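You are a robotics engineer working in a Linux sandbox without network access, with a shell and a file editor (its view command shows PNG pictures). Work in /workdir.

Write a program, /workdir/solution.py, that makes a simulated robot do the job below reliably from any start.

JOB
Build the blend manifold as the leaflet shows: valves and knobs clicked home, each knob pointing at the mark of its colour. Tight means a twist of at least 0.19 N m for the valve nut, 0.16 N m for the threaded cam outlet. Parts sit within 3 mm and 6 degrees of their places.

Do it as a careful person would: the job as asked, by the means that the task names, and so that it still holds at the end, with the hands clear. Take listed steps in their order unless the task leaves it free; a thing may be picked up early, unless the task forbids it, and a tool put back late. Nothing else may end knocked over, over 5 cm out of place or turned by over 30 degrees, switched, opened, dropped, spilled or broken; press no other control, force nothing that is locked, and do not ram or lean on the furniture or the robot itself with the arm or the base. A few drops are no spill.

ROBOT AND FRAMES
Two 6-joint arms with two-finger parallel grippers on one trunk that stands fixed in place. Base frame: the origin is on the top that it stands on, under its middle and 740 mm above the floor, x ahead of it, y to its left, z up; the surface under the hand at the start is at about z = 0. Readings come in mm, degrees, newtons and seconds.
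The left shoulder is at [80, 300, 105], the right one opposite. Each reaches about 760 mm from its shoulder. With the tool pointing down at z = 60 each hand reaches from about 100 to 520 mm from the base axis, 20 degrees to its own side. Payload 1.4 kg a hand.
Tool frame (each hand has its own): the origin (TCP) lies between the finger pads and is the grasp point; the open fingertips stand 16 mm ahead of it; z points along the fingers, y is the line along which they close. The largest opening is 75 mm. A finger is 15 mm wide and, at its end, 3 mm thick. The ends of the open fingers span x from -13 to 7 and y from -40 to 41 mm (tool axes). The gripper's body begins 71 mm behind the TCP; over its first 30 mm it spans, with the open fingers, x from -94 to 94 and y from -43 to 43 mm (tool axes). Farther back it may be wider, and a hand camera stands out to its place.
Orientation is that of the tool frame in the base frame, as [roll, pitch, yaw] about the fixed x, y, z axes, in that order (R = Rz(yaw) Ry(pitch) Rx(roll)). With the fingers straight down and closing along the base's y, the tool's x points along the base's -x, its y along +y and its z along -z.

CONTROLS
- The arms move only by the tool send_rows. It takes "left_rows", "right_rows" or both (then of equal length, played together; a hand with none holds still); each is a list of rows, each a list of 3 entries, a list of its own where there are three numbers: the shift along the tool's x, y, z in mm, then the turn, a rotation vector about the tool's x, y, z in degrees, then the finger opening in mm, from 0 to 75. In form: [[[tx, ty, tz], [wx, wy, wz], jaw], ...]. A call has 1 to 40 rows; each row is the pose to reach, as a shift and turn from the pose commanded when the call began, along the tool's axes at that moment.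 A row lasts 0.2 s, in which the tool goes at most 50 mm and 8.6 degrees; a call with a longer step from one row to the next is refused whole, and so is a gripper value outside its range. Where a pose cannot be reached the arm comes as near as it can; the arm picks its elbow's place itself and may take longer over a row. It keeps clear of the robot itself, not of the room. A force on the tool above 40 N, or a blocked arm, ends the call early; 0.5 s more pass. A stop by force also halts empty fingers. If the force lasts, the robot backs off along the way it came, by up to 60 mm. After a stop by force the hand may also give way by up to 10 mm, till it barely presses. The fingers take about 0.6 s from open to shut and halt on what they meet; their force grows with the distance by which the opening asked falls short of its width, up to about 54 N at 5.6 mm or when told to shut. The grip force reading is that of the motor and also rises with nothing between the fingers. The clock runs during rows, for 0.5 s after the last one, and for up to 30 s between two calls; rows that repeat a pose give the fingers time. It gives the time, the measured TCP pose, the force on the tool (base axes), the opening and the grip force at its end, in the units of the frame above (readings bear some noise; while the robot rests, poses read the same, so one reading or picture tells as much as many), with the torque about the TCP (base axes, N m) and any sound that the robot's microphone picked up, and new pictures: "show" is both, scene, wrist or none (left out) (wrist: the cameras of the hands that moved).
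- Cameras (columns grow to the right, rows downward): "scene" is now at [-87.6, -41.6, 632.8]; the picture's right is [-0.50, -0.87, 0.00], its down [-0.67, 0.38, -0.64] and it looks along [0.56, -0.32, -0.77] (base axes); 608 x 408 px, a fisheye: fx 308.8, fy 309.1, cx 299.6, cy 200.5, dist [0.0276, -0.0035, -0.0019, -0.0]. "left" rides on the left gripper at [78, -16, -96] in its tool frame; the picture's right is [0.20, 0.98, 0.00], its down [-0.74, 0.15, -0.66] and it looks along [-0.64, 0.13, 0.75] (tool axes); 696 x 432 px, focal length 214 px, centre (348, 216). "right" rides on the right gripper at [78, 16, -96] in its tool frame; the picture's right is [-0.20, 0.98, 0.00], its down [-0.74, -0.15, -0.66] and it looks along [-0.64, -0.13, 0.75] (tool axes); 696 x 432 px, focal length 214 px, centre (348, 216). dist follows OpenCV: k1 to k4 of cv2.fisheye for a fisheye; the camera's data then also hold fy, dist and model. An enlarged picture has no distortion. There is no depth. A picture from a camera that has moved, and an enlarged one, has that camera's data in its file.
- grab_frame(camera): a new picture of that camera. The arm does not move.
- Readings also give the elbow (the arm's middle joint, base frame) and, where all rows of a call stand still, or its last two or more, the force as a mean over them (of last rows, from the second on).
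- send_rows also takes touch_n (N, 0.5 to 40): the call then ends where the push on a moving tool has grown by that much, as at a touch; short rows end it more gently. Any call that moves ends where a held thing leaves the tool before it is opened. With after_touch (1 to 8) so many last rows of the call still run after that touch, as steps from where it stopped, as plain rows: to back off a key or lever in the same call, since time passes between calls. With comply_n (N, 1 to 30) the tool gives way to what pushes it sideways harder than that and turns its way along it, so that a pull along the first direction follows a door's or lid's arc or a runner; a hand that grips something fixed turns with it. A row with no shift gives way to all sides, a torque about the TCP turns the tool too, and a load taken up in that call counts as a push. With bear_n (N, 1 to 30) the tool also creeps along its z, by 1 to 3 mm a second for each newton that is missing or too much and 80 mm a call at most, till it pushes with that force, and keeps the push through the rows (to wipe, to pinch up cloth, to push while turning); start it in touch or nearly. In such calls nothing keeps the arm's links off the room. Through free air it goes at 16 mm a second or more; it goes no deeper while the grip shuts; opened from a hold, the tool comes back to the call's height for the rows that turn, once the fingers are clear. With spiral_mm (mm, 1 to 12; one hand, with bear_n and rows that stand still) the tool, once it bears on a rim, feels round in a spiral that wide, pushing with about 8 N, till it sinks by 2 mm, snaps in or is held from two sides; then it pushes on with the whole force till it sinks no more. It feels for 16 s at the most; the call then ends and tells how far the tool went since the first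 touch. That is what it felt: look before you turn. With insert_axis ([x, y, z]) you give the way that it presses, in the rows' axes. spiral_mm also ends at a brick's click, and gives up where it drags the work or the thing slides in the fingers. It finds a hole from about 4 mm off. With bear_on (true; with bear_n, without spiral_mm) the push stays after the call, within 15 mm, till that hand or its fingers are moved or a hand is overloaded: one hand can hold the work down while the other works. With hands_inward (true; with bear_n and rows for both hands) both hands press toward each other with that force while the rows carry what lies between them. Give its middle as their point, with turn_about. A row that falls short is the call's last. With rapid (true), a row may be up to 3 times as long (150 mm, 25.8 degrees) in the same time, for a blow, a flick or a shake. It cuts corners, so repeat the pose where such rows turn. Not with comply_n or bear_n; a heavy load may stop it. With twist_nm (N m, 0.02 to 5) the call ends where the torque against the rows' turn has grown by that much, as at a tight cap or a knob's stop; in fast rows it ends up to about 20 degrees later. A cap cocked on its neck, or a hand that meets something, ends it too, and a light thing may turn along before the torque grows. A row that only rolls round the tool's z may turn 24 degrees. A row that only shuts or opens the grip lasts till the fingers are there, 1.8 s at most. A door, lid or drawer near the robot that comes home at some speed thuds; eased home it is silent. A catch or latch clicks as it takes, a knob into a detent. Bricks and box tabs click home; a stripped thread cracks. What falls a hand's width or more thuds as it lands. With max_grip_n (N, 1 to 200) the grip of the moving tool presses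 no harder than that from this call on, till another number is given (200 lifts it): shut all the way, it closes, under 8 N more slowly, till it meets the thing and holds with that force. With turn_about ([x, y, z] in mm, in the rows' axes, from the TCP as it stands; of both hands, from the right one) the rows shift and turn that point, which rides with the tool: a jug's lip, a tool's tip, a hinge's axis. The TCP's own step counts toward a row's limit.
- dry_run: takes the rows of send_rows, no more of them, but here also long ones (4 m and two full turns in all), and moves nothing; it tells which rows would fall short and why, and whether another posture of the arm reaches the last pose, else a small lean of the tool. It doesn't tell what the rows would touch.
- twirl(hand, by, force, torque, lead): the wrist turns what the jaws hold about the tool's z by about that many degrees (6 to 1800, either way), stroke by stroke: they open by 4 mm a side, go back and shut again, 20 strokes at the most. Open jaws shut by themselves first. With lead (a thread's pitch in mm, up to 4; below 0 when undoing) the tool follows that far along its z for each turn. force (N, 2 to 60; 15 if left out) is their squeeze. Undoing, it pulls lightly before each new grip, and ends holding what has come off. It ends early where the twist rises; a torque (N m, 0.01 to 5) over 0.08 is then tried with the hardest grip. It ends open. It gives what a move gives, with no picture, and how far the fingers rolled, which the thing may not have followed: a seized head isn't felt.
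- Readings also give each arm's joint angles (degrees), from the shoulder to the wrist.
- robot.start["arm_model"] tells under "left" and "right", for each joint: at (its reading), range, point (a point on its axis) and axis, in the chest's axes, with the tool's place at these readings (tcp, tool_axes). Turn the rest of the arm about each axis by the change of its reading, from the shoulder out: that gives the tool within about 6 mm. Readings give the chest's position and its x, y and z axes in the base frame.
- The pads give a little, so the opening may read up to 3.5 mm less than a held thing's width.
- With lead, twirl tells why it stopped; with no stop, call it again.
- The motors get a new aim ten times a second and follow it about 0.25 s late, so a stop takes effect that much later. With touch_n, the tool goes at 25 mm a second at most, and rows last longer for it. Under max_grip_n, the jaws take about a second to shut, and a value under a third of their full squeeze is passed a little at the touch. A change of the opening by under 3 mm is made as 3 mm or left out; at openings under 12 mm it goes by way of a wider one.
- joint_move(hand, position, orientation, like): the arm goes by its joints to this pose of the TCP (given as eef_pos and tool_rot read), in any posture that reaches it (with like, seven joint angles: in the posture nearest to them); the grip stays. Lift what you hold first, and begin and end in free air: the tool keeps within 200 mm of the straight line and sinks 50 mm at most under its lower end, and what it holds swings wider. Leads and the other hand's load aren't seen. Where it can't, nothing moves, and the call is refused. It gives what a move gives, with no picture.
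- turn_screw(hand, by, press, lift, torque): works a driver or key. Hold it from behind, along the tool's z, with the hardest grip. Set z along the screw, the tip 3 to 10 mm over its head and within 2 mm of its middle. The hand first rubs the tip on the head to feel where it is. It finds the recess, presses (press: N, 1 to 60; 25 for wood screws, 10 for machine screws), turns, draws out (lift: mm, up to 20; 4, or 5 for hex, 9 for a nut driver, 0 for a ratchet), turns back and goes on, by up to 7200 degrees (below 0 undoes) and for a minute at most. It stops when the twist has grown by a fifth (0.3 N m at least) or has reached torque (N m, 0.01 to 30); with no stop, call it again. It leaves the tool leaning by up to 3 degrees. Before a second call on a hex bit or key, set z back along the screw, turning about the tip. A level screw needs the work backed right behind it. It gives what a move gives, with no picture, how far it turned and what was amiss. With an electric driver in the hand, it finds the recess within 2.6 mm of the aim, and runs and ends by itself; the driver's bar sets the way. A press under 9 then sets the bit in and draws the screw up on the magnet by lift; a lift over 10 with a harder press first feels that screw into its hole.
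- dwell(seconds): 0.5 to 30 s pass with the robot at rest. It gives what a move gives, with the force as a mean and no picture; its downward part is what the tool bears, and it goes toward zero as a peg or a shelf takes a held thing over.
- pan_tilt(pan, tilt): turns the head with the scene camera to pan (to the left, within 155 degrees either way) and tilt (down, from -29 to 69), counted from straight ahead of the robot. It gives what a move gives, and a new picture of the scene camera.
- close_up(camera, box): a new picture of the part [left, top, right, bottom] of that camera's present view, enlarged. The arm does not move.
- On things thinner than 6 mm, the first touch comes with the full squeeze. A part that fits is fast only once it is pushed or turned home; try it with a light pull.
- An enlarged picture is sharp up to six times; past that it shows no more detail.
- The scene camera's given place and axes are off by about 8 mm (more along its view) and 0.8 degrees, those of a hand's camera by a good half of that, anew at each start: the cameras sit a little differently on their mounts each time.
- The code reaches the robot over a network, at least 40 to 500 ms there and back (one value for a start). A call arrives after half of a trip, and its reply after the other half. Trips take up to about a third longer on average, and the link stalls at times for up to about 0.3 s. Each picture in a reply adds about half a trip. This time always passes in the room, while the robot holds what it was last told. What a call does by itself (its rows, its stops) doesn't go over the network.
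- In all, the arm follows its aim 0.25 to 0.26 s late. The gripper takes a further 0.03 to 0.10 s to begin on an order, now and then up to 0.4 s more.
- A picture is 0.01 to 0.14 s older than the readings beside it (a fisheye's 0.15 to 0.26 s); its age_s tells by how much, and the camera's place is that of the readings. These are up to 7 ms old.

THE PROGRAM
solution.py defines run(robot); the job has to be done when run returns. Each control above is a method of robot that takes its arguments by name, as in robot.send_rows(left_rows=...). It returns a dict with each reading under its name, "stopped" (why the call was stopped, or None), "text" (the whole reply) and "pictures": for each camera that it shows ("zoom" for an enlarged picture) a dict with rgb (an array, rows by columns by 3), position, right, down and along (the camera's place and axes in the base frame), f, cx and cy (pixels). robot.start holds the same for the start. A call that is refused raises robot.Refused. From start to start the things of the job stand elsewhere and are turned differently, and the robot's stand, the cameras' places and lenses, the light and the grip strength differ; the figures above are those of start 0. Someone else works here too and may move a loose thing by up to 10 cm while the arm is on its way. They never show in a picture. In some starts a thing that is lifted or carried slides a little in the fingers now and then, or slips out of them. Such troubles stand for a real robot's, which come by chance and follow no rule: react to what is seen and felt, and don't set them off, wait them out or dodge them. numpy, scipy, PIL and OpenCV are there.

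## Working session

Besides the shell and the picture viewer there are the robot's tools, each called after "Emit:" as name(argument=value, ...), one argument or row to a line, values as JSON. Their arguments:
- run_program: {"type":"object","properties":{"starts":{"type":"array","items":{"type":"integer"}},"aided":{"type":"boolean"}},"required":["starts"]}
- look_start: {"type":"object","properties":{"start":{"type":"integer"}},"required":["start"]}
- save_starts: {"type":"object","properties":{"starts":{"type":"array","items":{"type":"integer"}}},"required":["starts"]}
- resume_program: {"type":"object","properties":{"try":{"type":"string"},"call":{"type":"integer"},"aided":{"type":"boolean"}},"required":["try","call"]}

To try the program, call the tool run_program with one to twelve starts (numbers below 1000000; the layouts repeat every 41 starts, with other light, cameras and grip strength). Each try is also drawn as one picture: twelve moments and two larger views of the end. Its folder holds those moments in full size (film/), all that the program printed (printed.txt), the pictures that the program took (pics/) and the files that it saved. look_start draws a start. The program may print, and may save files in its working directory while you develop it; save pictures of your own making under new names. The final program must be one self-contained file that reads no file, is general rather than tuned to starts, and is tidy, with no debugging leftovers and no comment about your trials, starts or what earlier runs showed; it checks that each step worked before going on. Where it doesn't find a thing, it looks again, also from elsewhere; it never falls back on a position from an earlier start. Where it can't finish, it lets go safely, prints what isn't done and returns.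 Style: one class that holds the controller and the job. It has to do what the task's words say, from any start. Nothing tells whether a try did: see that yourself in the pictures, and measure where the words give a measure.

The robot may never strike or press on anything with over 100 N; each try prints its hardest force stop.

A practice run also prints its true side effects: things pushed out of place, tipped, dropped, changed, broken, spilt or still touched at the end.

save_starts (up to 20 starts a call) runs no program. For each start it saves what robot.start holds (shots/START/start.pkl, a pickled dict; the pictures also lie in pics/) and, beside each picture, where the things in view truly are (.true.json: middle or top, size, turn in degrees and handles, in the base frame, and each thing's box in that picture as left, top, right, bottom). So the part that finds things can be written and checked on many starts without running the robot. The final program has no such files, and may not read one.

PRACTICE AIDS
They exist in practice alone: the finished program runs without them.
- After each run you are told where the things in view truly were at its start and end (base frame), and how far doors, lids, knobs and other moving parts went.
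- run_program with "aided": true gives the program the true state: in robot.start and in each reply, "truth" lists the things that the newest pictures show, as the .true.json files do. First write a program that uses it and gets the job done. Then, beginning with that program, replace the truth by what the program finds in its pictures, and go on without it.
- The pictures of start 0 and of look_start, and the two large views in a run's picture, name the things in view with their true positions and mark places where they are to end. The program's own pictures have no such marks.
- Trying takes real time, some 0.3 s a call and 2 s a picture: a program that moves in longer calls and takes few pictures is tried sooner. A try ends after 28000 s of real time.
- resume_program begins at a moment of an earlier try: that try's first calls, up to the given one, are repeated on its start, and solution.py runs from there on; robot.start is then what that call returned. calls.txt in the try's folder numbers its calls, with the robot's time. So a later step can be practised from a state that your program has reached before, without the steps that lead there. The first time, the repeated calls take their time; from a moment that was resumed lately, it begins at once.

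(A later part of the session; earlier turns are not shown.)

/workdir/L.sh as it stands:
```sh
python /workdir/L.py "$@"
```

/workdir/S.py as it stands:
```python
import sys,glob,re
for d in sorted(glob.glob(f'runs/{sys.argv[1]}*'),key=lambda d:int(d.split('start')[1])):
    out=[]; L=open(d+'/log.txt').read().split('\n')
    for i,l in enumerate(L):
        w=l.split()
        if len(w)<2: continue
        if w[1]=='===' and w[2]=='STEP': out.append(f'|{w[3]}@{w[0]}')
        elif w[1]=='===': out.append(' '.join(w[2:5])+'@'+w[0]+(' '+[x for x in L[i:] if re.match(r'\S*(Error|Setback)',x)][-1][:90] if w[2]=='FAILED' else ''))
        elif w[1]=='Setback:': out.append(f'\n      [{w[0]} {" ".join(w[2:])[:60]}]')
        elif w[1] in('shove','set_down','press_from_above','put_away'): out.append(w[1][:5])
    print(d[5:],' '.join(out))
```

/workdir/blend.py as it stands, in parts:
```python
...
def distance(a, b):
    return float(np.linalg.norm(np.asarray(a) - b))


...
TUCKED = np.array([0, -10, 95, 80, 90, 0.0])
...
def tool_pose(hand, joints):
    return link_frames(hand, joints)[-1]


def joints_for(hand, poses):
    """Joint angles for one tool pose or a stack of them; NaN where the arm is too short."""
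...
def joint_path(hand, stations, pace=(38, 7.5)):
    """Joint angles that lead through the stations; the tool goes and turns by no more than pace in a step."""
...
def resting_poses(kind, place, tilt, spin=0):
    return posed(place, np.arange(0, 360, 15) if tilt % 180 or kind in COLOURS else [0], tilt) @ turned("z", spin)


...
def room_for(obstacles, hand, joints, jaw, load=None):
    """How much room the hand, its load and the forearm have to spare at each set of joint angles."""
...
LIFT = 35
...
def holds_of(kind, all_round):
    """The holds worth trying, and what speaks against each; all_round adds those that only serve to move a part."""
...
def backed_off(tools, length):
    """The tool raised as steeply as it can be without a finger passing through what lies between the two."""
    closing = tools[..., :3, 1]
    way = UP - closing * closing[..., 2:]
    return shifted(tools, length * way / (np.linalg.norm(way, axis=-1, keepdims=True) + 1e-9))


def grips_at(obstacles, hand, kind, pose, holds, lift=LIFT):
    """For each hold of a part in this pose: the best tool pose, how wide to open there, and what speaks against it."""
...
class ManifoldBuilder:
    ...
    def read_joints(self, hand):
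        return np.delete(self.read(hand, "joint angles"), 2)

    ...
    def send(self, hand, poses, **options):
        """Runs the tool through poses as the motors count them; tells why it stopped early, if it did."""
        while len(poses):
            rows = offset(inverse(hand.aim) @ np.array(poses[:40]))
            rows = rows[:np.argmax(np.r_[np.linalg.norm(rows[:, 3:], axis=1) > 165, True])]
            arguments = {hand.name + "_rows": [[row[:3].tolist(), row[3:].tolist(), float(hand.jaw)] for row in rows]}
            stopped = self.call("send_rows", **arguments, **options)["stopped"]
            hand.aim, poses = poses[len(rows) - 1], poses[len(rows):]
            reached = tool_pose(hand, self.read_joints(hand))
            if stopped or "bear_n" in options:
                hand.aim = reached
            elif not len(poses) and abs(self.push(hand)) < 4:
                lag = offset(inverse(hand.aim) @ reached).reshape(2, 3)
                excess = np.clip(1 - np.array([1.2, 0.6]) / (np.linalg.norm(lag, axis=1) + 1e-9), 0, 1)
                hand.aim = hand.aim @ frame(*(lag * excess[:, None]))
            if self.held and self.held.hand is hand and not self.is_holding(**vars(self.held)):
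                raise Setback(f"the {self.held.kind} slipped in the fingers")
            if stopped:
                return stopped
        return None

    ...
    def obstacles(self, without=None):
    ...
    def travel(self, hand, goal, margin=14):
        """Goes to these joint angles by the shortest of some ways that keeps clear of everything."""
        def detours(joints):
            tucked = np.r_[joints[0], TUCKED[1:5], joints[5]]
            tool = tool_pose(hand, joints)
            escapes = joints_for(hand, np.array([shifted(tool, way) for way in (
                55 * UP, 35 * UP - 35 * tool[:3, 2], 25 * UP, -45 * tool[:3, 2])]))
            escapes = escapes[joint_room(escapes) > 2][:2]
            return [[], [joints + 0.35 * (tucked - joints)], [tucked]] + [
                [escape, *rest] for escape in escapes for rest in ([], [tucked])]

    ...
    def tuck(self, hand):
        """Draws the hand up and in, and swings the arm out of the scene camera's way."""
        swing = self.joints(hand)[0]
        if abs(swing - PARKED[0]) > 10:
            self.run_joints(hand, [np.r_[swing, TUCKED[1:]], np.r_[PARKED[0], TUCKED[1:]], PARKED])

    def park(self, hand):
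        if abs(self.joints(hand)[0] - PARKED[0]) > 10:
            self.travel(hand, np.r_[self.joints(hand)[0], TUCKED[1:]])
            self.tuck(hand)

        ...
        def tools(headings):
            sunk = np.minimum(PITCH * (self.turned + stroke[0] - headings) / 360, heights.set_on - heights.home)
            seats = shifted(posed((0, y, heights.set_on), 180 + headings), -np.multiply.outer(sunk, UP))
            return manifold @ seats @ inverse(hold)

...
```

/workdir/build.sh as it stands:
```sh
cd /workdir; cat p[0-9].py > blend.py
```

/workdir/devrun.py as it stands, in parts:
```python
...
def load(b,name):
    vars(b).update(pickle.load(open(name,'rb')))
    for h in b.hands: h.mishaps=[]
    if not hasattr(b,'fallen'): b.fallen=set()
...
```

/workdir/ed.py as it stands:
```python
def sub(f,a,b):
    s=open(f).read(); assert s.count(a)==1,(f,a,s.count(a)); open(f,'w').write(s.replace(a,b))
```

Emit:
run_program(
  starts=[50,51,52,53,54,55,57,58,59,60,61,62],
)

```text
start 50: the program ran to its end; ended at 1492 s after 893 calls; force stops 0; side effects: none; picture: runs/062_start50/film.png
truly, at the start (base frame, mm): check ball middle [509.0, 18.0, 8.0], turned 176.0 degrees; check ball middle [506.0, -123.0, 8.0], turned -114.0 degrees; metering valve middle [213.0, 175.0, 14.0], turned -105.0 degrees; valve nut middle [459.0, -312.0, 9.0], turned 123.0 degrees; blue knob middle [322.0, -432.0, 10.0], turned -34.0 degrees; metering valve middle [396.0, 162.0, 32.0], turned 89.0 degrees; valve nut middle [190.0, -346.0, 9.0], turned -102.0 degrees; yellow knob middle [398.0, -374.0, 10.0], turned 87.0 degrees; metering valve middle [326.0, 37.0, 14.0], turned -164.0 degrees; valve nut middle [305.0, -525.0, 9.0], turned 58.0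 degrees; green knob middle [467.0, -382.0, 10.0], turned 53.0 degrees; threaded cam outlet middle [495.0, -46.0, 14.0], turned 17.0 degrees; manifold parts board middle [368.0, 162.0, 9.0], turned -91.0 degrees; leaflet middle [650.0, -144.0, 133.0], turned -92.0 degrees
truly, at the end (base frame, mm): metering valve middle [350.0, -117.0, 70.0], turned 169.0 degrees; valve nut middle [350.0, -192.0, 60.0], turned -128.0 degrees; blue knob middle [345.0, -42.0, 90.0], turned -90.0 degrees; valve nut middle [350.0, -42.0, 60.0], turned 141.0 degrees; yellow knob middle [345.0, -117.0, 90.0], turned -90.0 degrees; metering valve middle [350.0, -192.0, 70.0], turned 162.0 degrees; valve nut middle [350.0, -117.0, 60.0], turned -131.0 degrees; green knob middle [345.0, -192.0, 90.0], turned -90.0 degrees; threaded cam outlet middle [350.0, -265.0, 59.0], turned 140.0 degrees

start 51: the program ran to its end; ended at 1730 s after 907 calls; force stops 0; side effects: none; picture: runs/062_start51/film.png
truly, at the start (base frame, mm): check ball middle [236.0, 323.0, 8.0], turned -72.0 degrees; metering valve middle [331.0, 309.0, 14.0], turned -23.0 degrees; valve nut middle [154.0, -176.0, 9.0], turned -149.0 degrees; blue knob middle [401.0, -490.0, 10.0], turned 112.0 degrees; metering valve middle [371.0, 220.0, 14.0], turned -58.0 degrees; yellow knob middle [189.0, -274.0, 10.0], turned -124.0 degrees; metering valve middle [472.0, 165.0, 12.0], turned 138.0 degrees; valve nut middle [174.0, -513.0, 9.0], turned -72.0 degrees; green knob middle [380.0, -401.0, 10.0], turned -83.0 degrees; threaded cam outlet middle [378.0, -37.0, 14.0], turned 32.0 degrees; leaflet middle [579.0, -185.0, 133.0], turned -80.0 degrees; manifold parts board middle [230.0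, 169.0, 9.0], turned -63.0 degrees
truly, at the end (base frame, mm): metering valve middle [300.0, -142.0, 70.0], turned 120.0 degrees; valve nut middle [300.0, -67.0, 60.0], turned -162.0 degrees; blue knob middle [295.0, 8.0, 90.0], turned -90.0 degrees; valve nut middle [300.0, 8.0, 60.0], turned 19.0 degrees; yellow knob middle [295.0, -67.0, 90.0], turned -90.0 degrees; valve nut middle [300.0, -142.0, 60.0], turned 159.0 degrees; green knob middle [295.0, -142.0, 90.0], turned -90.0 degrees; threaded cam outlet middle [300.0, -215.0, 59.0], turned 111.0 degrees

start 52: the program ran to its end; ended at 2184 s after 1104 calls; force stops 0; side effects: none; picture: runs/062_start52/film.png
truly, at the start (base frame, mm): check ball middle [349.0, 186.0, 8.0], turned 40.0 degrees; check ball middle [257.0, -342.0, 8.0], turned -105.0 degrees; metering valve middle [455.0, 104.0, 14.0], turned -156.0 degrees; valve nut middle [165.0, -435.0, 9.0], turned -98.0 degrees; metering valve middle [439.0, -5.0, 12.0], turned -173.0 degrees; valve nut middle [254.0, -742.0, 9.0], turned -163.0 degrees; yellow knob middle [474.0, -459.0, 10.0], turned 58.0 degrees; metering valve middle [345.0, -9.0, 12.0], turned -81.0 degrees; valve nut middle [164.0, -358.0, 9.0], turned 98.0 degrees; green knob middle [506.0, -578.0, 10.0], turned 144.0 degrees; threaded cam outlet middle [483.0, -180.0, 14.0], turned 64.0 degrees; manifold parts board middle [201.0, -7.0, 9.0], turned -91.0 degrees; leaflet middle [650.0, -282.0, 133.0], turned -87.0 degrees
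truly, at the end (base frame, mm): check ball middle [349.0, -143.0, 34.0], turned 151.0 degrees; metering valve middle [350.0, -142.0, 70.0], turned 130.0 degrees; valve nut middle [350.0, -217.0, 60.0], turned -67.0 degrees; blue knob middle [345.0, -142.0, 90.0], turned -90.0 degrees; metering valve middle [350.0, -292.0, 70.0], turned -144.0 degrees; valve nut middle [350.0, -142.0, 60.0], turned -68.0 degrees; yellow knob middle [345.0, -217.0, 90.0], turned -90.0 degrees; metering valve middle [350.0, -217.0, 70.0], turned -34.0 degrees; valve nut middle [350.0, -292.0, 60.0], turned 76.0 degrees; green knob middle [345.0, -292.0, 90.0], turned -90.0 degrees; threaded cam outlet middle [350.0, -365.0, 59.0], turned 136.0 degrees

start 53: the program ran to its end; ended at 1849 s after 829 calls; force stops 0; side effects: none; picture: runs/062_start53/film.png
truly, at the start (base frame, mm): check ball middle [430.0, 1.0, 8.0], turned -120.0 degrees; check ball middle [380.0, -119.0, 8.0], turned 144.0 degrees; metering valve middle [211.0, 176.0, 14.0], turned -41.0 degrees; valve nut middle [195.0, -310.0, 9.0], turned -162.0 degrees; blue knob middle [283.0, -689.0, 10.0], turned 81.0 degrees; metering valve middle [398.0, 151.0, 14.0], turned -172.0 degrees; valve nut middle [122.0, -598.0, 9.0], turned -70.0 degrees; yellow knob middle [285.0, -482.0, 10.0], turned 136.0 degrees; metering valve middle [180.0, 53.0, 23.0], turned -32.0 degrees; valve nut middle [201.0, -668.0, 9.0], turned 28.0 degrees; green knob middle [306.0, -567.0, 10.0], turned -9.0 degrees; threaded cam outlet middle [426.0, -295.0, 14.0], turned -59.0 degrees; leaflet middle [592.0, -182.0, 133.0], turned -91.0 degrees; manifold parts board middle [210.0, 82.0, 9.0], turned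 -78.0 degrees
truly, at the end (base frame, mm): metering valve middle [300.0, -167.0, 70.0], turned -157.0 degrees; valve nut middle [300.0, -242.0, 60.0], turned -173.0 degrees; blue knob middle [295.0, -92.0, 90.0], turned -90.0 degrees; valve nut middle [300.0, -92.0, 60.0], turned 133.0 degrees; yellow knob middle [295.0, -167.0, 90.0], turned -90.0 degrees; metering valve middle [300.0, -242.0, 70.0], turned 115.0 degrees; valve nut middle [300.0, -167.0, 60.0], turned -116.0 degrees; green knob middle [295.0, -242.0, 90.0], turned -90.0 degrees; threaded cam outlet middle [300.0, -315.0, 59.0], turned 135.0 degrees

start 54: the program ran to its end; ended at 1534 s after 852 calls; force stops 0; side effects: none; picture: runs/062_start54/film.png
truly, at the start (base frame, mm): check ball middle [486.0, 54.0, 8.0], turned 14.0 degrees; check ball middle [399.0, -164.0, 8.0], turned 59.0 degrees; metering valve middle [320.0, 235.0, 14.0], turned 118.0 degrees; valve nut middle [453.0, -534.0, 9.0], turned -154.0 degrees; blue knob middle [184.0, -593.0, 10.0], turned -56.0 degrees; metering valve middle [401.0, 146.0, 14.0], turned -126.0 degrees; valve nut middle [207.0, -294.0, 9.0], turned 67.0 degrees; metering valve middle [240.0, -4.0, 12.0], turned 126.0 degrees; valve nut middle [412.0, -428.0, 9.0], turned 125.0 degrees; green knob middle [356.0, -569.0, 10.0], turned 96.0 degrees; threaded cam outlet middle [201.0, -110.0, 14.0], turned -118.0 degrees; leaflet middle [595.0, -189.0, 133.0], turned -86.0 degrees; manifold parts board middle [149.0, 62.0, 9.0], turned -121.0 degrees
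truly, at the end (base frame, mm): metering valve middle [300.0, -167.0, 70.0], turned 12.0 degrees; valve nut middle [300.0, -167.0, 60.0], turned -59.0 degrees; blue knob middle [295.0, -92.0, 90.0], turned -90.0 degrees; metering valve middle [300.0, -92.0, 70.0], turned -136.0 degrees; valve nut middle [300.0, -242.0, 60.0], turned -135.0 degrees; yellow knob middle [295.0, -167.0, 90.0], turned -90.0 degrees; metering valve middle [300.0, -242.0, 70.0], turned -111.0 degrees; valve nut middle [300.0, -92.0, 60.0], turned -62.0 degrees; green knob middle [295.0, -242.0, 90.0], turned -90.0 degrees; threaded cam outlet middle [300.0, -315.0, 59.0], turned 138.0 degrees

start 55: the program ran to its end; ended at 1583 s after 826 calls; force stops 0; side effects: none; picture: runs/062_start55/film.png
truly, at the start (base frame, mm): check ball middle [452.0, -99.0, 8.0], turned -172.0 degrees; check ball middle [336.0, 217.0, 8.0], turned 74.0 degrees; check ball middle [424.0, -57.0, 8.0], turned -62.0 degrees; metering valve middle [234.0, 250.0, 12.0], turned -81.0 degrees; valve nut middle [170.0, -241.0, 9.0], turned -150.0 degrees; blue knob middle [428.0, -567.0, 10.0], turned -42.0 degrees; metering valve middle [364.0, 149.0, 11.0], turned 88.0 degrees; valve nut middle [251.0, -468.0, 9.0], turned 17.0 degrees; yellow knob middle [411.0, -332.0, 10.0], turned -112.0 degrees; metering valve middle [450.0, 83.0, 12.0], turned -94.0 degrees; valve nut middle [212.0, -364.0, 9.0], turned 56.0 degrees; green knob middle [410.0, -464.0, 10.0], turned -37.0 degrees; threaded cam outlet middle [373.0, -56.0, 14.0], turned -4.0 degrees; leaflet middle [607.0, -278.0, 133.0], turned -92.0 degrees; manifold parts board middle [238.0, 86.0, 9.0], turned -93.0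 degrees
truly, at the end (base frame, mm): metering valve middle [300.0, -242.0, 70.0], turned 133.0 degrees; valve nut middle [300.0, -242.0, 60.0], turned 19.0 degrees; blue knob middle [295.0, -92.0, 90.0], turned -90.0 degrees; valve nut middle [300.0, -167.0, 60.0], turned 156.0 degrees; yellow knob middle [295.0, -167.0, 90.0], turned -90.0 degrees; metering valve middle [300.0, -167.0, 70.0], turned -156.0 degrees; valve nut middle [300.0, -92.0, 60.0], turned 64.0 degrees; green knob middle [295.0, -242.0, 90.0], turned -90.0 degrees; threaded cam outlet middle [300.0, -315.0, 59.0], turned 138.0 degrees

start 57: the program ran to its end; ended at 1629 s after 816 calls; force stops 0; side effects: none; picture: runs/062_start57/film.png
truly, at the start (base frame, mm): check ball middle [381.0, 48.0, 8.0], turned 178.0 degrees; check ball middle [515.0, 152.0, 8.0], turned -38.0 degrees; check ball middle [406.0, 241.0, 8.0], turned 35.0 degrees; metering valve middle [235.0, 165.0, 14.0], turned -9.0 degrees; valve nut middle [236.0, -123.0, 9.0], turned -51.0 degrees; blue knob middle [182.0, -460.0, 10.0], turned -159.0 degrees; metering valve middle [371.0, 133.0, 32.0], turned 102.0 degrees; valve nut middle [428.0, -498.0, 9.0], turned 38.0 degrees; yellow knob middle [449.0, -354.0, 10.0], turned 79.0 degrees; metering valve middle [329.0, 43.0, 18.0], turned -94.0 degrees; valve nut middle [256.0, -371.0, 9.0], turned -92.0 degrees; green knob middle [349.0, -373.0, 10.0], turned 91.0 degrees; threaded cam outlet middle [491.0, 74.0, 14.0], turned 69.0 degrees; leaflet middle [606.0, -238.0, 133.0], turned -87.0 degrees; manifold parts board middle [343.0, 128.0, 9.0], turned -78.0 degrees
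truly, at the end (base frame, mm): metering valve middle [350.0, -117.0, 70.0], turned 127.0 degrees; valve nut middle [350.0, -192.0, 60.0], turned 14.0 degrees; blue knob middle [345.0, -42.0, 90.0], turned -90.0 degrees; metering valve middle [350.0, -42.0, 70.0], turned 146.0 degrees; valve nut middle [350.0, -117.0, 60.0], turned -165.0 degrees; yellow knob middle [345.0, -117.0, 90.0], turned -90.0 degrees; metering valve middle [350.0, -192.0, 70.0], turned 142.0 degrees; valve nut middle [350.0, -42.0, 60.0], turned 20.0 degrees; green knob middle [345.0, -192.0, 90.0], turned -90.0 degrees; threaded cam outlet middle [350.0, -265.0, 59.0], turned 155.0 degrees

start 58: the program ran to its end; ended at 2083 s after 940 calls; force stops 0; side effects: none; picture: runs/062_start58/film.png
truly, at the start (base frame, mm): check ball middle [458.0, 128.0, 8.0], turned 78.0 degrees; check ball middle [193.0, -4.0, 17.0], turned -163.0 degrees; check ball middle [513.0, -99.0, 8.0], turned -88.0 degrees; metering valve middle [523.0, 62.0, 14.0], turned 140.0 degrees; valve nut middle [359.0, -589.0, 9.0], turned 80.0 degrees; blue knob middle [346.0, -656.0, 10.0], turned -69.0 degrees; metering valve middle [514.0, 3.0, 14.0], turned -17.0 degrees; valve nut middle [504.0, -328.0, 9.0], turned 123.0 degrees; yellow knob middle [428.0, -494.0, 10.0], turned -152.0 degrees; metering valve middle [496.0, -159.0, 12.0], turned -65.0 degrees; valve nut middle [107.0, -424.0, 9.0], turned -37.0 degrees; green knob middle [528.0, -510.0, 10.0], turned 4.0 degrees; threaded cam outlet middle [547.0, 137.0, 14.0], turned -20.0 degrees; leaflet middle [666.0, -209.0, 133.0], turned -90.0 degrees; manifold parts board middle [234.0, 55.0, 9.0], turned -112.0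 degrees
truly, at the end (base frame, mm): metering valve middle [350.0, -142.0, 70.0], turned 76.0 degrees; valve nut middle [350.0, -142.0, 60.0], turned -90.0 degrees; blue knob middle [345.0, -142.0, 90.0], turned -90.0 degrees; metering valve middle [350.0, -217.0, 70.0], turned 165.0 degrees; valve nut middle [350.0, -217.0, 60.0], turned -137.0 degrees; yellow knob middle [345.0, -217.0, 90.0], turned -90.0 degrees; metering valve middle [350.0, -292.0, 70.0], turned -130.0 degrees; valve nut middle [350.0, -292.0, 60.0], turned -46.0 degrees; green knob middle [345.0, -292.0, 90.0], turned -90.0 degrees; threaded cam outlet middle [350.0, -365.0, 59.0], turned 139.0 degrees

start 59: the program ran to its end; ended at 1527 s after 859 calls; force stops 0; side effects: none; picture: runs/062_start59/film.png
truly, at the start (base frame, mm): check ball middle [468.0, -79.0, 8.0], turned 142.0 degrees; metering valve middle [281.0, 159.0, 16.0], turned 40.0 degrees; valve nut middle [237.0, -548.0, 9.0], turned 137.0 degrees; blue knob middle [290.0, -630.0, 10.0], turned 127.0 degrees; metering valve middle [426.0, 77.0, 14.0], turned 129.0 degrees; valve nut middle [409.0, -233.0, 9.0], turned -123.0 degrees; yellow knob middle [323.0, -487.0, 10.0], turned 138.0 degrees; metering valve middle [382.0, -59.0, 12.0], turned -72.0 degrees; valve nut middle [439.0, -358.0, 9.0], turned 28.0 degrees; green knob middle [387.0, -462.0, 10.0], turned 177.0 degrees; threaded cam outlet middle [434.0, 164.0, 14.0], turned -57.0 degrees; leaflet middle [596.0, -161.0, 133.0], turned -91.0 degrees; manifold parts board middle [232.0, 119.0, 9.0], turned -61.0 degrees
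truly, at the end (base frame, mm): valve nut middle [300.0, -92.0, 60.0], turned -7.0 degrees; blue knob middle [295.0, -92.0, 90.0], turned -90.0 degrees; metering valve middle [300.0, -167.0, 70.0], turned 164.0 degrees; valve nut middle [300.0, -242.0, 60.0], turned -159.0 degrees; yellow knob middle [295.0, -167.0, 90.0], turned -90.0 degrees; metering valve middle [300.0, -242.0, 70.0], turned 113.0 degrees; valve nut middle [300.0, -167.0, 60.0], turned 122.0 degrees; green knob middle [295.0, -242.0, 90.0], turned -90.0 degrees; threaded cam outlet middle [300.0, -315.0, 59.0], turned 151.0 degrees

start 60: the program ran to its end; ended at 1719 s after 939 calls; force stops 0; side effects: none; picture: runs/062_start60/film.png
truly, at the start (base frame, mm): check ball middle [465.0, 67.0, 8.0], turned -104.0 degrees; check ball middle [199.0, 307.0, 8.0], turned 113.0 degrees; metering valve middle [371.0, 315.0, 14.0], turned -19.0 degrees; valve nut middle [441.0, -138.0, 9.0], turned -163.0 degrees; blue knob middle [294.0, -380.0, 10.0], turned 49.0 degrees; metering valve middle [447.0, 194.0, 14.0], turned -77.0 degrees; valve nut middle [404.0, -241.0, 9.0], turned 77.0 degrees; yellow knob middle [231.0, -314.0, 10.0], turned -89.0 degrees; metering valve middle [368.0, 120.0, 12.0], turned -123.0 degrees; valve nut middle [152.0, -480.0, 9.0], turned -169.0 degrees; green knob middle [438.0, -337.0, 10.0], turned 38.0 degrees; threaded cam outlet middle [434.0, 125.0, 14.0], turned -149.0 degrees; manifold parts board middle [280.0, 195.0, 9.0], turned -90.0 degrees; leaflet middle [604.0, -83.0, 133.0], turned -92.0 degrees
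truly, at the end (base frame, mm): metering valve middle [300.0, -67.0, 70.0], turned -50.0 degrees; valve nut middle [300.0, -142.0, 60.0], turned -32.0 degrees; blue knob middle [296.0, 8.0, 90.0], turned -91.0 degrees; metering valve middle [300.0, -142.0, 70.0], turned 115.0 degrees; valve nut middle [300.0, -67.0, 60.0], turned -159.0 degrees; yellow knob middle [296.0, -67.0, 90.0], turned -89.0 degrees; metering valve middle [300.0, 8.0, 70.0], turned 143.0 degrees; valve nut middle [300.0, 8.0, 60.0], turned 34.0 degrees; green knob middle [295.0, -142.0, 90.0], turned -90.0 degrees; threaded cam outlet middle [300.0, -215.0, 59.0], turned 79.0 degrees

start 61: the program ran to its end; ended at 1679 s after 846 calls; force stops 0; side effects: none; picture: runs/062_start61/film.png
truly, at the start (base frame, mm): check ball middle [442.0, 141.0, 8.0], turned 75.0 degrees; metering valve middle [355.0, 237.0, 14.0], turned 172.0 degrees; valve nut middle [384.0, -138.0, 9.0], turned -163.0 degrees; blue knob middle [134.0, -591.0, 10.0], turned -114.0 degrees; metering valve middle [400.0, 161.0, 12.0], turned 107.0 degrees; valve nut middle [28.0, -483.0, 9.0], turned -141.0 degrees; yellow knob middle [399.0, -397.0, 10.0], turned -147.0 degrees; metering valve middle [459.0, 28.0, 12.0], turned -15.0 degrees; valve nut middle [267.0, -432.0, 9.0], turned -119.0 degrees; green knob middle [288.0, -518.0, 10.0], turned 114.0 degrees; threaded cam outlet middle [116.0, 167.0, 14.0], turned 33.0 degrees; leaflet middle [583.0, -244.0, 133.0], turned -97.0 degrees; manifold parts board middle [312.0, 89.0, 9.0], turned -75.0 degrees
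truly, at the end (base frame, mm): metering valve middle [300.0, -167.0, 70.0], turned 170.0 degrees; valve nut middle [300.0, -167.0, 60.0], turned -143.0 degrees; blue knob middle [295.0, -92.0, 90.0], turned -90.0 degrees; valve nut middle [300.0, -242.0, 60.0], turned 46.0 degrees; yellow knob middle [295.0, -167.0, 90.0], turned -90.0 degrees; metering valve middle [300.0, -242.0, 70.0], turned 169.0 degrees; valve nut middle [300.0, -92.0, 60.0], turned 65.0 degrees; green knob middle [295.0, -242.0, 90.0], turned -90.0 degrees; threaded cam outlet middle [300.0, -315.0, 59.0], turned 136.0 degrees

start 62: the program ran to its end; ended at 1683 s after 1010 calls; force stops 0; side effects: none; picture: runs/062_start62/film.png
truly, at the start (base frame, mm): check ball middle [260.0, 118.0, 8.0], turned 118.0 degrees; check ball middle [460.0, -68.0, 8.0], turned -167.0 degrees; check ball middle [519.0, 153.0, 8.0], turned 170.0 degrees; metering valve middle [230.0, 209.0, 14.0], turned -55.0 degrees; valve nut middle [489.0, -211.0, 9.0], turned -119.0 degrees; blue knob middle [188.0, -550.0, 10.0], turned 145.0 degrees; metering valve middle [216.0, 150.0, 14.0], turned -19.0 degrees; valve nut middle [353.0, -532.0, 9.0], turned 9.0 degrees; yellow knob middle [412.0, -363.0, 10.0], turned -151.0 degrees; metering valve middle [195.0, 41.0, 14.0], turned 162.0 degrees; valve nut middle [182.0, -156.0, 9.0], turned -49.0 degrees; green knob middle [294.0, -430.0, 10.0], turned -135.0 degrees; threaded cam outlet middle [465.0, 37.0, 14.0], turned 67.0 degrees; manifold parts board middle [330.0, 145.0, 9.0], turned -90.0 degrees; leaflet middle [641.0, -159.0, 133.0], turned -92.0 degrees
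truly, at the end (base frame, mm): metering valve middle [350.0, -192.0, 70.0], turned -178.0 degrees; valve nut middle [350.0, -117.0, 60.0], turned -10.0 degrees; blue knob middle [345.0, -42.0, 90.0], turned -90.0 degrees; metering valve middle [350.0, -117.0, 70.0], turned 170.0 degrees; valve nut middle [350.0, -42.0, 60.0], turned 149.0 degrees; yellow knob middle [346.0, -117.0, 90.0], turned -90.0 degrees; metering valve middle [350.0, -42.0, 70.0], turned 108.0 degrees; valve nut middle [350.0, -192.0, 60.0], turned -1.0 degrees; green knob middle [345.0, -192.0, 90.0], turned -90.0 degrees; threaded cam outlet middle [350.0, -265.0, 59.0], turned 154.0 degrees
```

```bash
cd /workdir; python S.py 062; grep -l VALUEERROR runs/062*/log.txt
```

```text
062_start50 |0@93 |1@118 |2@146 |3@172 |4@206 set_d |5@254 set_d |6@302 |7@415 |8@588 |9@679 |10@708 |11@737 set_d |12@788 DONE real 1489@891
062_start51 |0@95 |1@118 |2@143 |3@169 set_d |4@218 set_d set_d |5@311 set_d set_d |6@384 |7@507 |8@609 |9@702 |10@727 |11@753 |12@779 DONE real 1596@905
062_start52 |0@92 |1@122 |2@146 |3@171 set_d |4@219 set_d set_d |5@286 set_d |6@330 
      [335 the nut is no longer where it was.] |7@498 
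      [511 the fingers met something on the way to the nut.] |8@649 |9@794 |10@823 set_d |11@871 
      [876 the green is no longer where it was.] set_d |12@951 set_d DONE real 2056@1102
062_start53 |0@94 |1@117 |2@139 |3@160 
      [172 the valve is no longer where it was.] set_d |4@243 set_d |5@296 set_d |6@353 |7@447 |8@540 |9@631 |10@660 |11@688 |12@714 set_d DONE real 1685@827
062_start54 |0@94 |1@120 |2@144 |3@168 set_d 
      [178 there is no clear way.] put_a set_d put_a set_d |4@237 set_d |5@290 set_d |6@342 |7@438 |8@553 |9@645 |10@676 
      [681 the yellow is no longer where it was.] |11@730 |12@758 DONE real 1501@850
062_start55 |0@92 |1@115 |2@141 |3@164 set_d |4@211 set_d set_d |5@281 set_d |6@334 |7@431 |8@525 |9@622 |10@650 |11@678 |12@709 set_d DONE real 1490@824
062_start57 |0@92 |1@114 |2@142 |3@165 |4@199 set_d |5@243 set_d |6@294 |7@385 |8@490 |9@586 |10@617 |11@645 set_d |12@692 set_d DONE real 1558@814
062_start58 |0@94 |1@128 |2@152 |3@175 
      [186 the valve slipped in the fingers.] set_d set_d 
      [259 the valve is no longer where it was.] set_d |4@315 set_d |5@372 |6@402 |7@499 |8@590 |9@718 |10@764 |11@790 |12@818 DONE real 1740@938
062_start59 |0@93 |1@115 |2@137 |3@159 |4@188 set_d 
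      [231 there is no clear way.] 
      [233 there is no clear way.] 
      [235 there is no clear way.] |5@294 set_d |6@339 |7@445 |8@537 |9@626 |10@652 
      [657 the yellow is no longer where it was.] |11@708 |12@735 DONE real 1502@857
062_start60 |0@92 |1@115 |2@139 |3@179 set_d |4@231 set_d |5@285 set_d |6@340 |7@461 |8@556 
      [566 the nut slipped in the fingers.] |9@681 |10@712 |11@743 |12@773 set_d DONE real 1617@937
062_start61 |0@95 |1@122 |2@147 |3@168 set_d |4@218 set_d |5@274 set_d |6@328 |7@420 |8@534 |9@664 |10@690 |11@721 |12@749 DONE real 1499@844
062_start62 |0@93 |1@116 |2@158 |3@188 set_d set_d |4@253 set_d |5@303 set_d |6@353 |7@453 |8@649 |9@780 |10@805 |11@832 |12@863 set_d DONE real 1625@1008
```

```bash
cd /workdir && cat L.py | head -20; sh L.sh 062_start59 215 250 200 | head -70
```

```text
import sys,glob,re
d=sorted(glob.glob(f'/workdir/runs/{sys.argv[1]}*'))[0]; a,b=int(sys.argv[2]),int(sys.argv[3]); w=int(sys.argv[4]) if len(sys.argv)>4 else 170; n=0
for l in open(d+'/log.txt'):
    m=re.match(r' *(\d+) ',l)
    if m: n=int(m[1])
    if not a<=n<=b or re.search(r'loose|observe|go_and_look|candidates|-> \[\{|find_seat [lr]|check_hold$|^ *(left|right|scene) \[|ratio|sight_board \{| settle | pick | attempt | -> \d+$',l): continue
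    l=re.sub(r'stopped in row (\d+) \(\w+ hand\)',r'STOP\1',l); l=re.sub(r'the force on the tool changed[^\[]*','touch ',l); l=re.sub(r", 'insert_axis[^}]*",'',l)
    l=re.sub(r'fit (\d+_\d+)_',r'fit \1 ',l)
    print(re.sub(r'\s+',' ',l).replace("'",'').replace(', ',',').replace('[ ','[').replace('kind=','').replace('pose=','')[:w])
 215 fit 0215_72 valve match_part s0.90 n 133 [424.8 79.3 14. ] t89 h130 d [0.2 -0. 0. ] [5.2 -0.8 -0.3] 
 215 fit 0215_73 valve match_part s0.96 n 113 [424.9 79.2 13.5] t90 h130 d [-0.4 0.5 2. ] [-9.6 -19.9 -2.1] 
 215 fit 0215_74 valve match_part s0.92 n 133 [424.4 79.5 15.2] t87 h130 d [0.5 -0.2 -0.8] [5. 15.2 -0.3] 
 215 -> {valve [424.9 79.2 13.5] t90 h130} 
 215 plan {valve [424.9 79.2 13.5] t90 h130} 37.50 
 215 -> {hand=left hold=[-3.5 -0. 15.2] t140 h-0 stage=[110. 80. 22.5] t0 h0 cost=9.38} 
 216 . l 17 [415.1 92. 56.1] t50 r-17 F [0.3,0.0,1.0] Tz 0.03 w 34.9 
 216 last_look {valve [424.9 79.2 13.5] t90 h130} left [{nut [237.4 -545.9 9.4] t0 h0} {blue [286.9 -629.9 9.4] t0 h41} {yellow [319.5 -488.8 9.2] t0 h46} {nut [438.1 -356.7 9. ] t0 h0}] 
 217 fit 0217_75 valve last_look s0.84 n 81 [422.8 79.7 14.1] t90 h129 d [-2.2 2. -0.5] [0.3 -0.1 0. ] 
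 217 -> [-2. 0.5 0.7] 
 218 . l 3 [413.2 92.6 37. ] t50 r-17 F [0.2,0.2,1.1] Tz 0.01 w 34.9 
 219 . l 2 [412.7 91.3 35.6] t50 r-17 F [-1.2,1.5,0.1] Tz -0.01 w 34.9 
 220 . l 2 [413.5 89.4 37.5] t50 r-17 F [-1.5,1.2,1.1] Tz -0.02 w 34.9 
 221 . l 10 {touch_n: 7} [413.7 89.4 22.2] t50 r-17 F [-0.2,0.5,1.1] Tz -0.01 w 34.9 
 222 . l 3 {max_grip_n: 200} [414.3 89.9 22.6] t50 r-17 F [-1.3,1.0,-0.6] Tz -0.01 w 16.3 
 223 . l 5 [414.7 90.7 56.3] t50 r-17 F [0.1,-0.1,-2.0] Tz 0.01 w 16.3 
 224 fit 0224_76 valve check_hold s0.82 n 55 [-8.6 -0.3 -13.1] t1 h180 d [-1.4 -0.3 1. ] [-0.9 -0.1 -0. ] 
 224 set_down [110. 80. 22.5] t0 h0 
 225 . l 35 [102.1 83.7 69.5] t39 r-90 F [0.6,-0.1,0.2] Tz 0.05 w 16.3 
 226 fit 0226_77 valve check_hold s0.85 n 57 [-8.5 -0.3 -12.7] t1 h180 d [0. -0. 0.4] [0.2 -0.1 -0. ] 
 227 . l 3 [102.1 83.6 46.9] t40 r-90 F [-0.5,0.2,1.1] Tz -0.02 w 16.3 
 228 . l 10 {touch_n: 7} [105.7 80. 38. ] t42 r-90 F [-0.3,0.6,6.6] Tz -0.01 w 16.3 
 229 . l 2 [105.7 79.9 38. ] t42 r-90 F [0.3,0.3,2.1] Tz 0.01 w 16.3 
 229 let_go left 35.40 
 230 . l 3 [103.8 81.2 34.2] t41 r-90 F [0.7,0.6,0.3] Tz -0.02 w 35.2 
 231 . l 4 [103.9 81.7 66.1] t40 r-91 F [-1.3,0.2,-1.8] Tz 0.03 w 35.2 
 231 -> {valve [110. 80. 22.5] t0 h0} 
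 231 plan {valve [110. 80. 22.5] t0 h0} 37.50 
 231 -> {hand=right hold=[-0.7 -0. 14.9] t170 h-0 stage=None cost=1.24} 
 231 inspect {valve [110. 80. 22.5] t0 h0} right 
 231 SETBACK there is no clear way 
 231 Setback: there is no clear way. 
 231 recover 
 232 . l 3 [103.9 81.7 66.1] t40 r-91 F [0.0,0.4,-0.6] Tz -0.01 w 35.2 
 233 . l 4 [103.8 81.4 99.2] t39 r-91 F [-0.1,0.1,-0.8] Tz -0.01 w 35.2 
 233 examine valve 37.50 
 233 SETBACK there is no clear way 
 233 Setback: there is no clear way. 
 233 recover 
 234 . l 3 [103.8 81.4 99.2] t39 r-91 F [-0.3,0.2,-1.1] Tz -0.01 w 35.2 
 235 . l 4 [104.3 80.5 133.6] t39 r-92 F [0.9,0.8,-1.3] Tz 0.02 w 35.2 
 235 examine valve 37.50 
 235 SETBACK there is no clear way 
 235 Setback: there is no clear way. 
 235 recover 
 236 . l 3 [104.2 80.3 133.6] t39 r-92 F [0.0,0.4,0.0] Tz 0.03 w 35.2 
 237 . l 4 [104.7 80. 167.1] t38 r-93 F [-2.1,0.6,-1.5] Tz 0.03 w 35.2 
 237 examine valve 37.50 
 238 . l 18 [16.2 90.9 207. ] t15 r-29 F [1.1,0.7,-0.9] Tz -0.02 w 35.2 [left hand out of reach,approached as far as the arm can: row 12 (row 12: the arm would me] 
 239 . l 23 [16.4 90.7 207.1] t15 r-29 F [0.7,0.3,-2.1] Tz -0.02 w 35.2 [left hand out of reach,approached as far as the arm can: row 1 (row 1: the arm would meet] 
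 240 . l 23 [400. 146.7 318.3] t34 r-0 F [2.1,-1.1,2.6] Tz 0.02 w 35.2 [left hand out of reach,approached as far as the arm can: row 17 (row 17: joint 4 at its e] 
 241 . r 20 [204.4 -480.4 203.1] t16 r0 F [0.7,-0.5,0.3] Tz -0.01 w 35.4 
 242 . r 10 [300.9 -244.8 101.4] t21 r-0 F [0.5,-0.1,-0.1] Tz -0.01 w 35.4 
 243 fit 0243_78 man find_seat s0.89 n 236 [299.6 -202.9 -0.1] t0 h0 d [-0.1 0.3 -0.1] [0.1 0.3 -0.2] 
 244 bring valve 37.50 None 
 245 . r 5 [284.3 -270.5 207.2] t16 r1 F [-1.3,0.7,-1.5] Tz 0.0 w 35.4 
 246 . r 28 [-289.1 -584.1 179.9] t20 r0 F [2.2,2.9,-2.4] Tz -0.01 w 35.4 
```

```bash
cd /workdir && sh L.sh 062_start54 168 215 200 | head -70
```

```text
 168 -> {ball [300.7 -241.5 34. ] t0 h180} 
 168 === STEP 3 (valve,112.5) t 274.4 real 249 
 168 bring valve 112.50 None 
 168 plan {valve [404.1 147.6 11.2] t94 h-125} 112.50 
 168 -> {hand=right hold=[-7.1 -0. 15.1] t120 h-0 stage=[110. -90. 16.] t72 h-45 cost=10.03} 
 168 inspect {valve [404.1 147.6 11.2] t94 h-125} right 
 169 . r 12 [358.6 70.7 65.9] t19 r107 F [-2.9,-2.0,-0.6] Tz 0.03 w 33.8 
 170 fit 0170_60 other sight_board s0.81 n 346 [151. 62.2 -0.1] t0 h-31 d [8.4 2.9 -0.1] [-0.1 0. -0.1] 
 171 fit 0171_61 valve match_part s0.89 n 130 [403.2 145.4 14. ] t89 h-127 d [0. 0. -0.] [7. -0.9 0.5] 
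 171 fit 0171_62 valve match_part s0.90 n 133 [403.4 145.5 13.3] t90 h-127 d [-0.7 -0.3 1.8] [7.1 -20.1 -0.2] 
 171 fit 0171_63 valve match_part s0.88 n 125 [402.7 145.1 15.5] t86 h-127 d [0.2 0.1 -0.5] [-7.9 14.1 -2.2] 
 171 -> {valve [403.4 145.5 13.3] t90 h-127} 
 171 plan {valve [403.4 145.5 13.3] t90 h-127} 112.50 
 171 -> {hand=right hold=[-3.5 -0. 15.2] t140 h-0 stage=[130. -80. 22.5] t0 h0 cost=9.46} 
 172 . r 21 [395.2 132.5 58. ] t50 r2 F [0.3,0.2,1.9] Tz -0.01 w 33.8 
 172 last_look {valve [403.4 145.5 13.3] t90 h-127} right [{valve [322.5 237.2 13.6] t89 h118} {nut [209.9 -295.2 9.3] t0 h0} {blue [189. -589.5 9.9] t0 h-146} {yellow [239.5 -452.7 9.3] t0 h-136}] 
 173 fit 0173_64 valve last_look s0.92 n 87 [401.5 145.3 14.9] t90 h-127 d [-1.2 -1.1 1.4] [-0.2 -0. -0. ] 
 173 -> [-1.9 -0.2 1.6] 
 174 . r 3 [393.3 134.5 38.7] t50 r2 F [-0.7,-1.2,2.1] Tz 0.0 w 33.8 
 175 . r 10 {touch_n: 7} [393.4 134.3 23.6] t50 r2 F [0.8,-0.4,1.1] Tz -0.04 w 33.8 
 176 . r 3 {max_grip_n: 200} [393.6 134. 23.1] t50 r2 F [0.0,0.2,2.0] Tz -0.02 w 16.5 
 177 . r 4 [394.7 133.4 55.1] t50 r2 F [0.2,0.5,-2.2] Tz -0.01 w 16.5 
 178 fit 0178_65 valve check_hold s0.75 n 47 [-8.7 -0. -14.5] t1 h180 d [-1.1 -0. 0.1] [-0.6 -0.4 -0. ] 
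 178 set_down [130. -80. 22.5] t0 h0 
 178 SETBACK there is no clear way 
 178 Setback: there is no clear way. 
 178 recover 
 179 . r 4 [394.5 133.8 87.3] t50 r2 F [-0.4,-0.1,-1.3] Tz -0.01 w 16.5 
 179 put_away 
 179 set_down [110. -100. 22.5] t0 h0 
 179 SETBACK there is no clear way 
 180 . r 4 [394.4 135. 122.4] t50 r2 F [0.8,-0.3,-1.5] Tz -0.03 w 16.5 
 180 put_away 
 180 set_down [120. -110. 22.5] t0 h0 
 181 . r 34 [110.9 -112.1 73.3] t39 r-74 F [-0.4,-1.0,0.7] Tz -0.03 w 16.5 
 182 fit 0182_66 valve check_hold s0.84 n 53 [-8.3 0.4 -14.2] t1 h180 d [0.3 0.4 0.3] [-0.7 0.7 0. ] 
 183 . r 3 [111.3 -111.4 49.7] t40 r-74 F [0.0,0.1,0.3] Tz 0.02 w 16.5 
 184 . r 10 {touch_n: 7} [115.2 -110.6 38.1] t42 r-73 F [-0.7,-0.6,6.0] Tz -0.02 w 16.5 
 185 . r 2 [115.1 -110.8 38.5] t42 r-74 F [-1.7,1.4,2.6] Tz -0.02 w 16.5 
 185 let_go right 35.40 
 186 . r 3 [113.3 -110.6 36. ] t41 r-73 F [-0.4,0.6,-0.3] Tz -0.01 w 35.4 
 187 . r 4 [113.1 -112.3 69.2] t41 r-73 F [-0.5,0.8,-0.5] Tz 0.01 w 35.4 
 187 -> {valve [120. -110. 22.5] t0 h0} 
 188 . r 3 [113.1 -112.3 69.2] t41 r-73 F [-0.5,0.7,-0.4] Tz -0.01 w 35.4 
 189 . r 4 [113.5 -114.7 102.3] t40 r-74 F [-0.1,0.9,0.9] Tz 0.05 w 35.4 
 189 examine valve 112.50 
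 190 . r 10 [217.2 -107.4 98.5] t30 r-62 F [-0.4,-1.2,-1.9] Tz 0.01 w 35.4 
 191 fit 0191_67 man find_seat s0.93 n 200 [300.9 -204.1 -0.4] t0 h-0 d [0.2 -0.1 -0.4] [0.1 0.2 -0.3] 
 192 bring valve 112.50 None 
 193 . r 11 [116.4 -74.8 203.7] t15 r2 F [-0.5,-1.8,-0.8] Tz -0.03 w 35.4 
 194 . r 23 [54. -529. 202.9] t15 r3 F [1.4,0.5,-1.8] Tz 0.01 w 35.4 
 195 . r 14 [-291.4 -582.1 180.7] t20 r2 F [3.2,3.4,-1.7] Tz 0.05 w 35.4 
 209 plan {valve [125.3 -109.5 22.7] t0 h0} 112.50 
 209 -> {hand=right hold=[0.7 -0. 15.1] t170 h-180 stage=None cost=0.55} 
 209 inspect {valve [125.3 -109.5 22.7] t0 h0} right 
 210 . r 20 [197.9 -476.8 200.8] t16 r2 F [0.6,-0.5,0.6] Tz 0.03 w 35.4 
 211 . r 17 [178.7 -114.8 146.1] t10 r-3 F [-0.8,0.2,0.1] Tz 0.02 w 35.4 
 213 fit 0213_68 valve match_part s0.98 n 98 [125.6 -108.6 24.2] t0 h-5 d [0.1 -0.6 1.7] [0.5 0. -5.3] 
 213 -> {valve [125.6 -108.6 24.2] t0 h0} 
 213 plan {valve [125.6 -108.6 24.2] t0 h0} 112.50 
 213 -> {hand=right hold=[0.7 -0. 15.1] t170 h-180 stage=None cost=0.51} 
 214 . r 14 [125.5 -108.6 74.2] t10 r95 F [0.4,2.0,0.4] Tz -0.01 w 35.4 
 214 last_look {valve [125.6 -108.6 24.2] t0 h0} right [{valve [322.5 237.1 13.6] t89 h118} {nut [209.9 -295.2 9.2] t0 h0} {blue [189.1 -589.6 9.9] t0 h-146} {yellow [239.5 -452.8 9.2] t0 h-135}] 
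 215 fit 0215_69 valve last_look s0.99 n 107 [124.3 -107.4 24.1] t1 h0 d [-0.3 0.2 0. ] [-0.2 -0.5 0.1] 
 215 -> [-1.4 1.1 -0.1] 
```

```bash
cd /workdir && for r in 057 062; do grep -c "out of reach" runs/${r}_*/log.txt | sed 's/runs\///; s/\/log.txt//' | tr '\n' ' '; echo; done; grep -h "out of reach" runs/057_*/log.txt runs/062_*/log.txt | sed -E 's/.*(\(row [0-9]+: )//' | cut -c1-40 | sort | uniq -c | sort -rn | head; grep -n "TUCKED =\|PARKED =" p1.py; grep -n "^STAND" -A3 p1.py; grep -h "out of reach" runs/062_*/log.txt | cut -c1-75 | head -40
```

```text
057_start10:0 057_start14:1 057_start27:0 057_start29:30 057_start42:0 057_start43:0 057_start44:0 057_start45:0 057_start46:0 057_start47:0 057_start48:0 057_start49:0 
062_start50:0 062_start51:0 062_start52:0 062_start53:0 062_start54:0 062_start55:0 062_start57:0 062_start58:0 062_start59:3 062_start60:1 062_start61:0 062_start62:0 
     17 the arm would mee']
     13 the arm would meet']
      1 the arm would me']
      1 the arm would m']
      1 the arm can't tak"]
      1 joint 4 at its en']
      1 joint 4 at its e']
220:TUCKED = np.array([0, -10, 95, 80, 90, 0.0])
221:PARKED = np.array([-140, 35, 45, 80, 90, 0.0])
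235:STAND = [lathe("black", (54, 0), (54, 46)), lathe("black", (36, 46), (36, 100)),
236-         piece("black", np.vstack([circle(25, 100, (-15, 0)), circle(25, 480, (-135, 0))]))]
237-FOOT_PLATES = [block("black", (22, 98), (y - 101, y + 101), (0, 5)) for y in (-300, 300)]
238-
 238        . l 18  [ 16.2  90.9 207. ] t15 r-29 F [1.1, 0.7, -0.9] Tz -0.0
 239        . l 23  [ 16.4  90.7 207.1] t15 r-29 F [0.7, 0.3, -2.1] Tz -0.0
 240        . l 23  [400.  146.7 318.3] t34 r-0 F [2.1, -1.1, 2.6] Tz 0.02 
 713          . r 10  [ 303.2 -257.7  116.3] t12 r-73 F [2.2, 0.8, 1.3] Tz 
```

```bash
cd /workdir && python - <<'E'
from ed import sub
sub('p5.py','''            tucked = np.r_[joints[0], TUCKED[1:5], joints[5]]
''','''            tucked = np.r_[min(joints[0], INMOST_SWING), TUCKED[1:5], joints[5]]
''')
sub('p5.py','''            self.travel(hand, np.r_[self.joints(hand)[0], TUCKED[1:]])
            self.tuck(hand)''','''            self.travel(hand, np.r_[min(self.joints(hand)[0], INMOST_SWING), TUCKED[1:]])
            self.tuck(hand)''')
sub('p1.py','''PARKED = np.array([-140, 35, 45, 80, 90, 0.0])
''','''PARKED = np.array([-140, 35, 45, 80, 90, 0.0])
INMOST_SWING = 60  # any farther in, a tucked hand comes near the mast
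''')
sub('p5.py','''            reached = tool_pose(hand, self.read_joints(hand))
            if stopped or''','''            reached = tool_pose(hand, self.read_joints(hand))
            if not stopped and distance(reached[:3, 3], hand.aim[:3, 3]) > 40:
                stopped = "the arm fell short"
            if stopped or''')
E
sh build.sh
cat > t72.py <<'E'
import sys,pickle,glob,numpy as np
import blend
from blend import *
import devrun
class B(ManifoldBuilder):
    def joints(s,h): return s.J
    def run_joints(s,h,st): s.st=st
res={}
for d in ('062_start59','062_start54','062_start51'):
    b=B.__new__(B); devrun.load(b,glob.glob(f'runs/{d}/state_3_*.pkl')[0]); b.held=None; ob=b.obstacles()
    holds,dr=holds_of('valve',False); cases=[]
    for spot in ((110,80),(110,-90),(130,-80),(120,0),(150,100),(115,130)):
        for pose in resting_poses('valve',np.r_[spot,22.5],0)[::3]:
            for h in b.hands:
                g=grips_at(ob,h,'valve',pose,holds)
                for i in np.flatnonzero(g.costs<5)[::2]: cases.append((h,joints_for(h,backed_off(g.tools[i],LIFT)),g.jaws[i]))
    for sw in (180,75,60,45):
        bad=0; blend.INMOST_SWING=sw; low=[]
        for h,j,jaw in cases:
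            b.J=j; h.jaw=jaw
            try:
                b.travel(h,np.r_[min(j[0],sw),TUCKED[1:]]); low.append(room_for(ob,h,np.vstack([j,joint_path(h,[j,*b.st],(9,4))]),jaw).min())
            except Setback: bad+=1
        print(d,sw,len(cases),'bad',bad,'neg',sum(np.array(low)<0))
E
time python t72.py
```

```text
062_start59 180 119 bad 30 neg 9
062_start59 75 119 bad 24 neg 0
062_start59 60 119 bad 7 neg 0
062_start59 45 119 bad 5 neg 0
062_start54 180 117 bad 28 neg 9
062_start54 75 117 bad 24 neg 0
062_start54 60 117 bad 9 neg 0
062_start54 45 117 bad 5 neg 0
062_start51 180 117 bad 33 neg 8
062_start51 75 117 bad 27 neg 2
062_start51 60 117 bad 8 neg 3
062_start51 45 117 bad 5 neg 3
real	3m37.687s
user	3m34.575s
sys	0m4.450s
```

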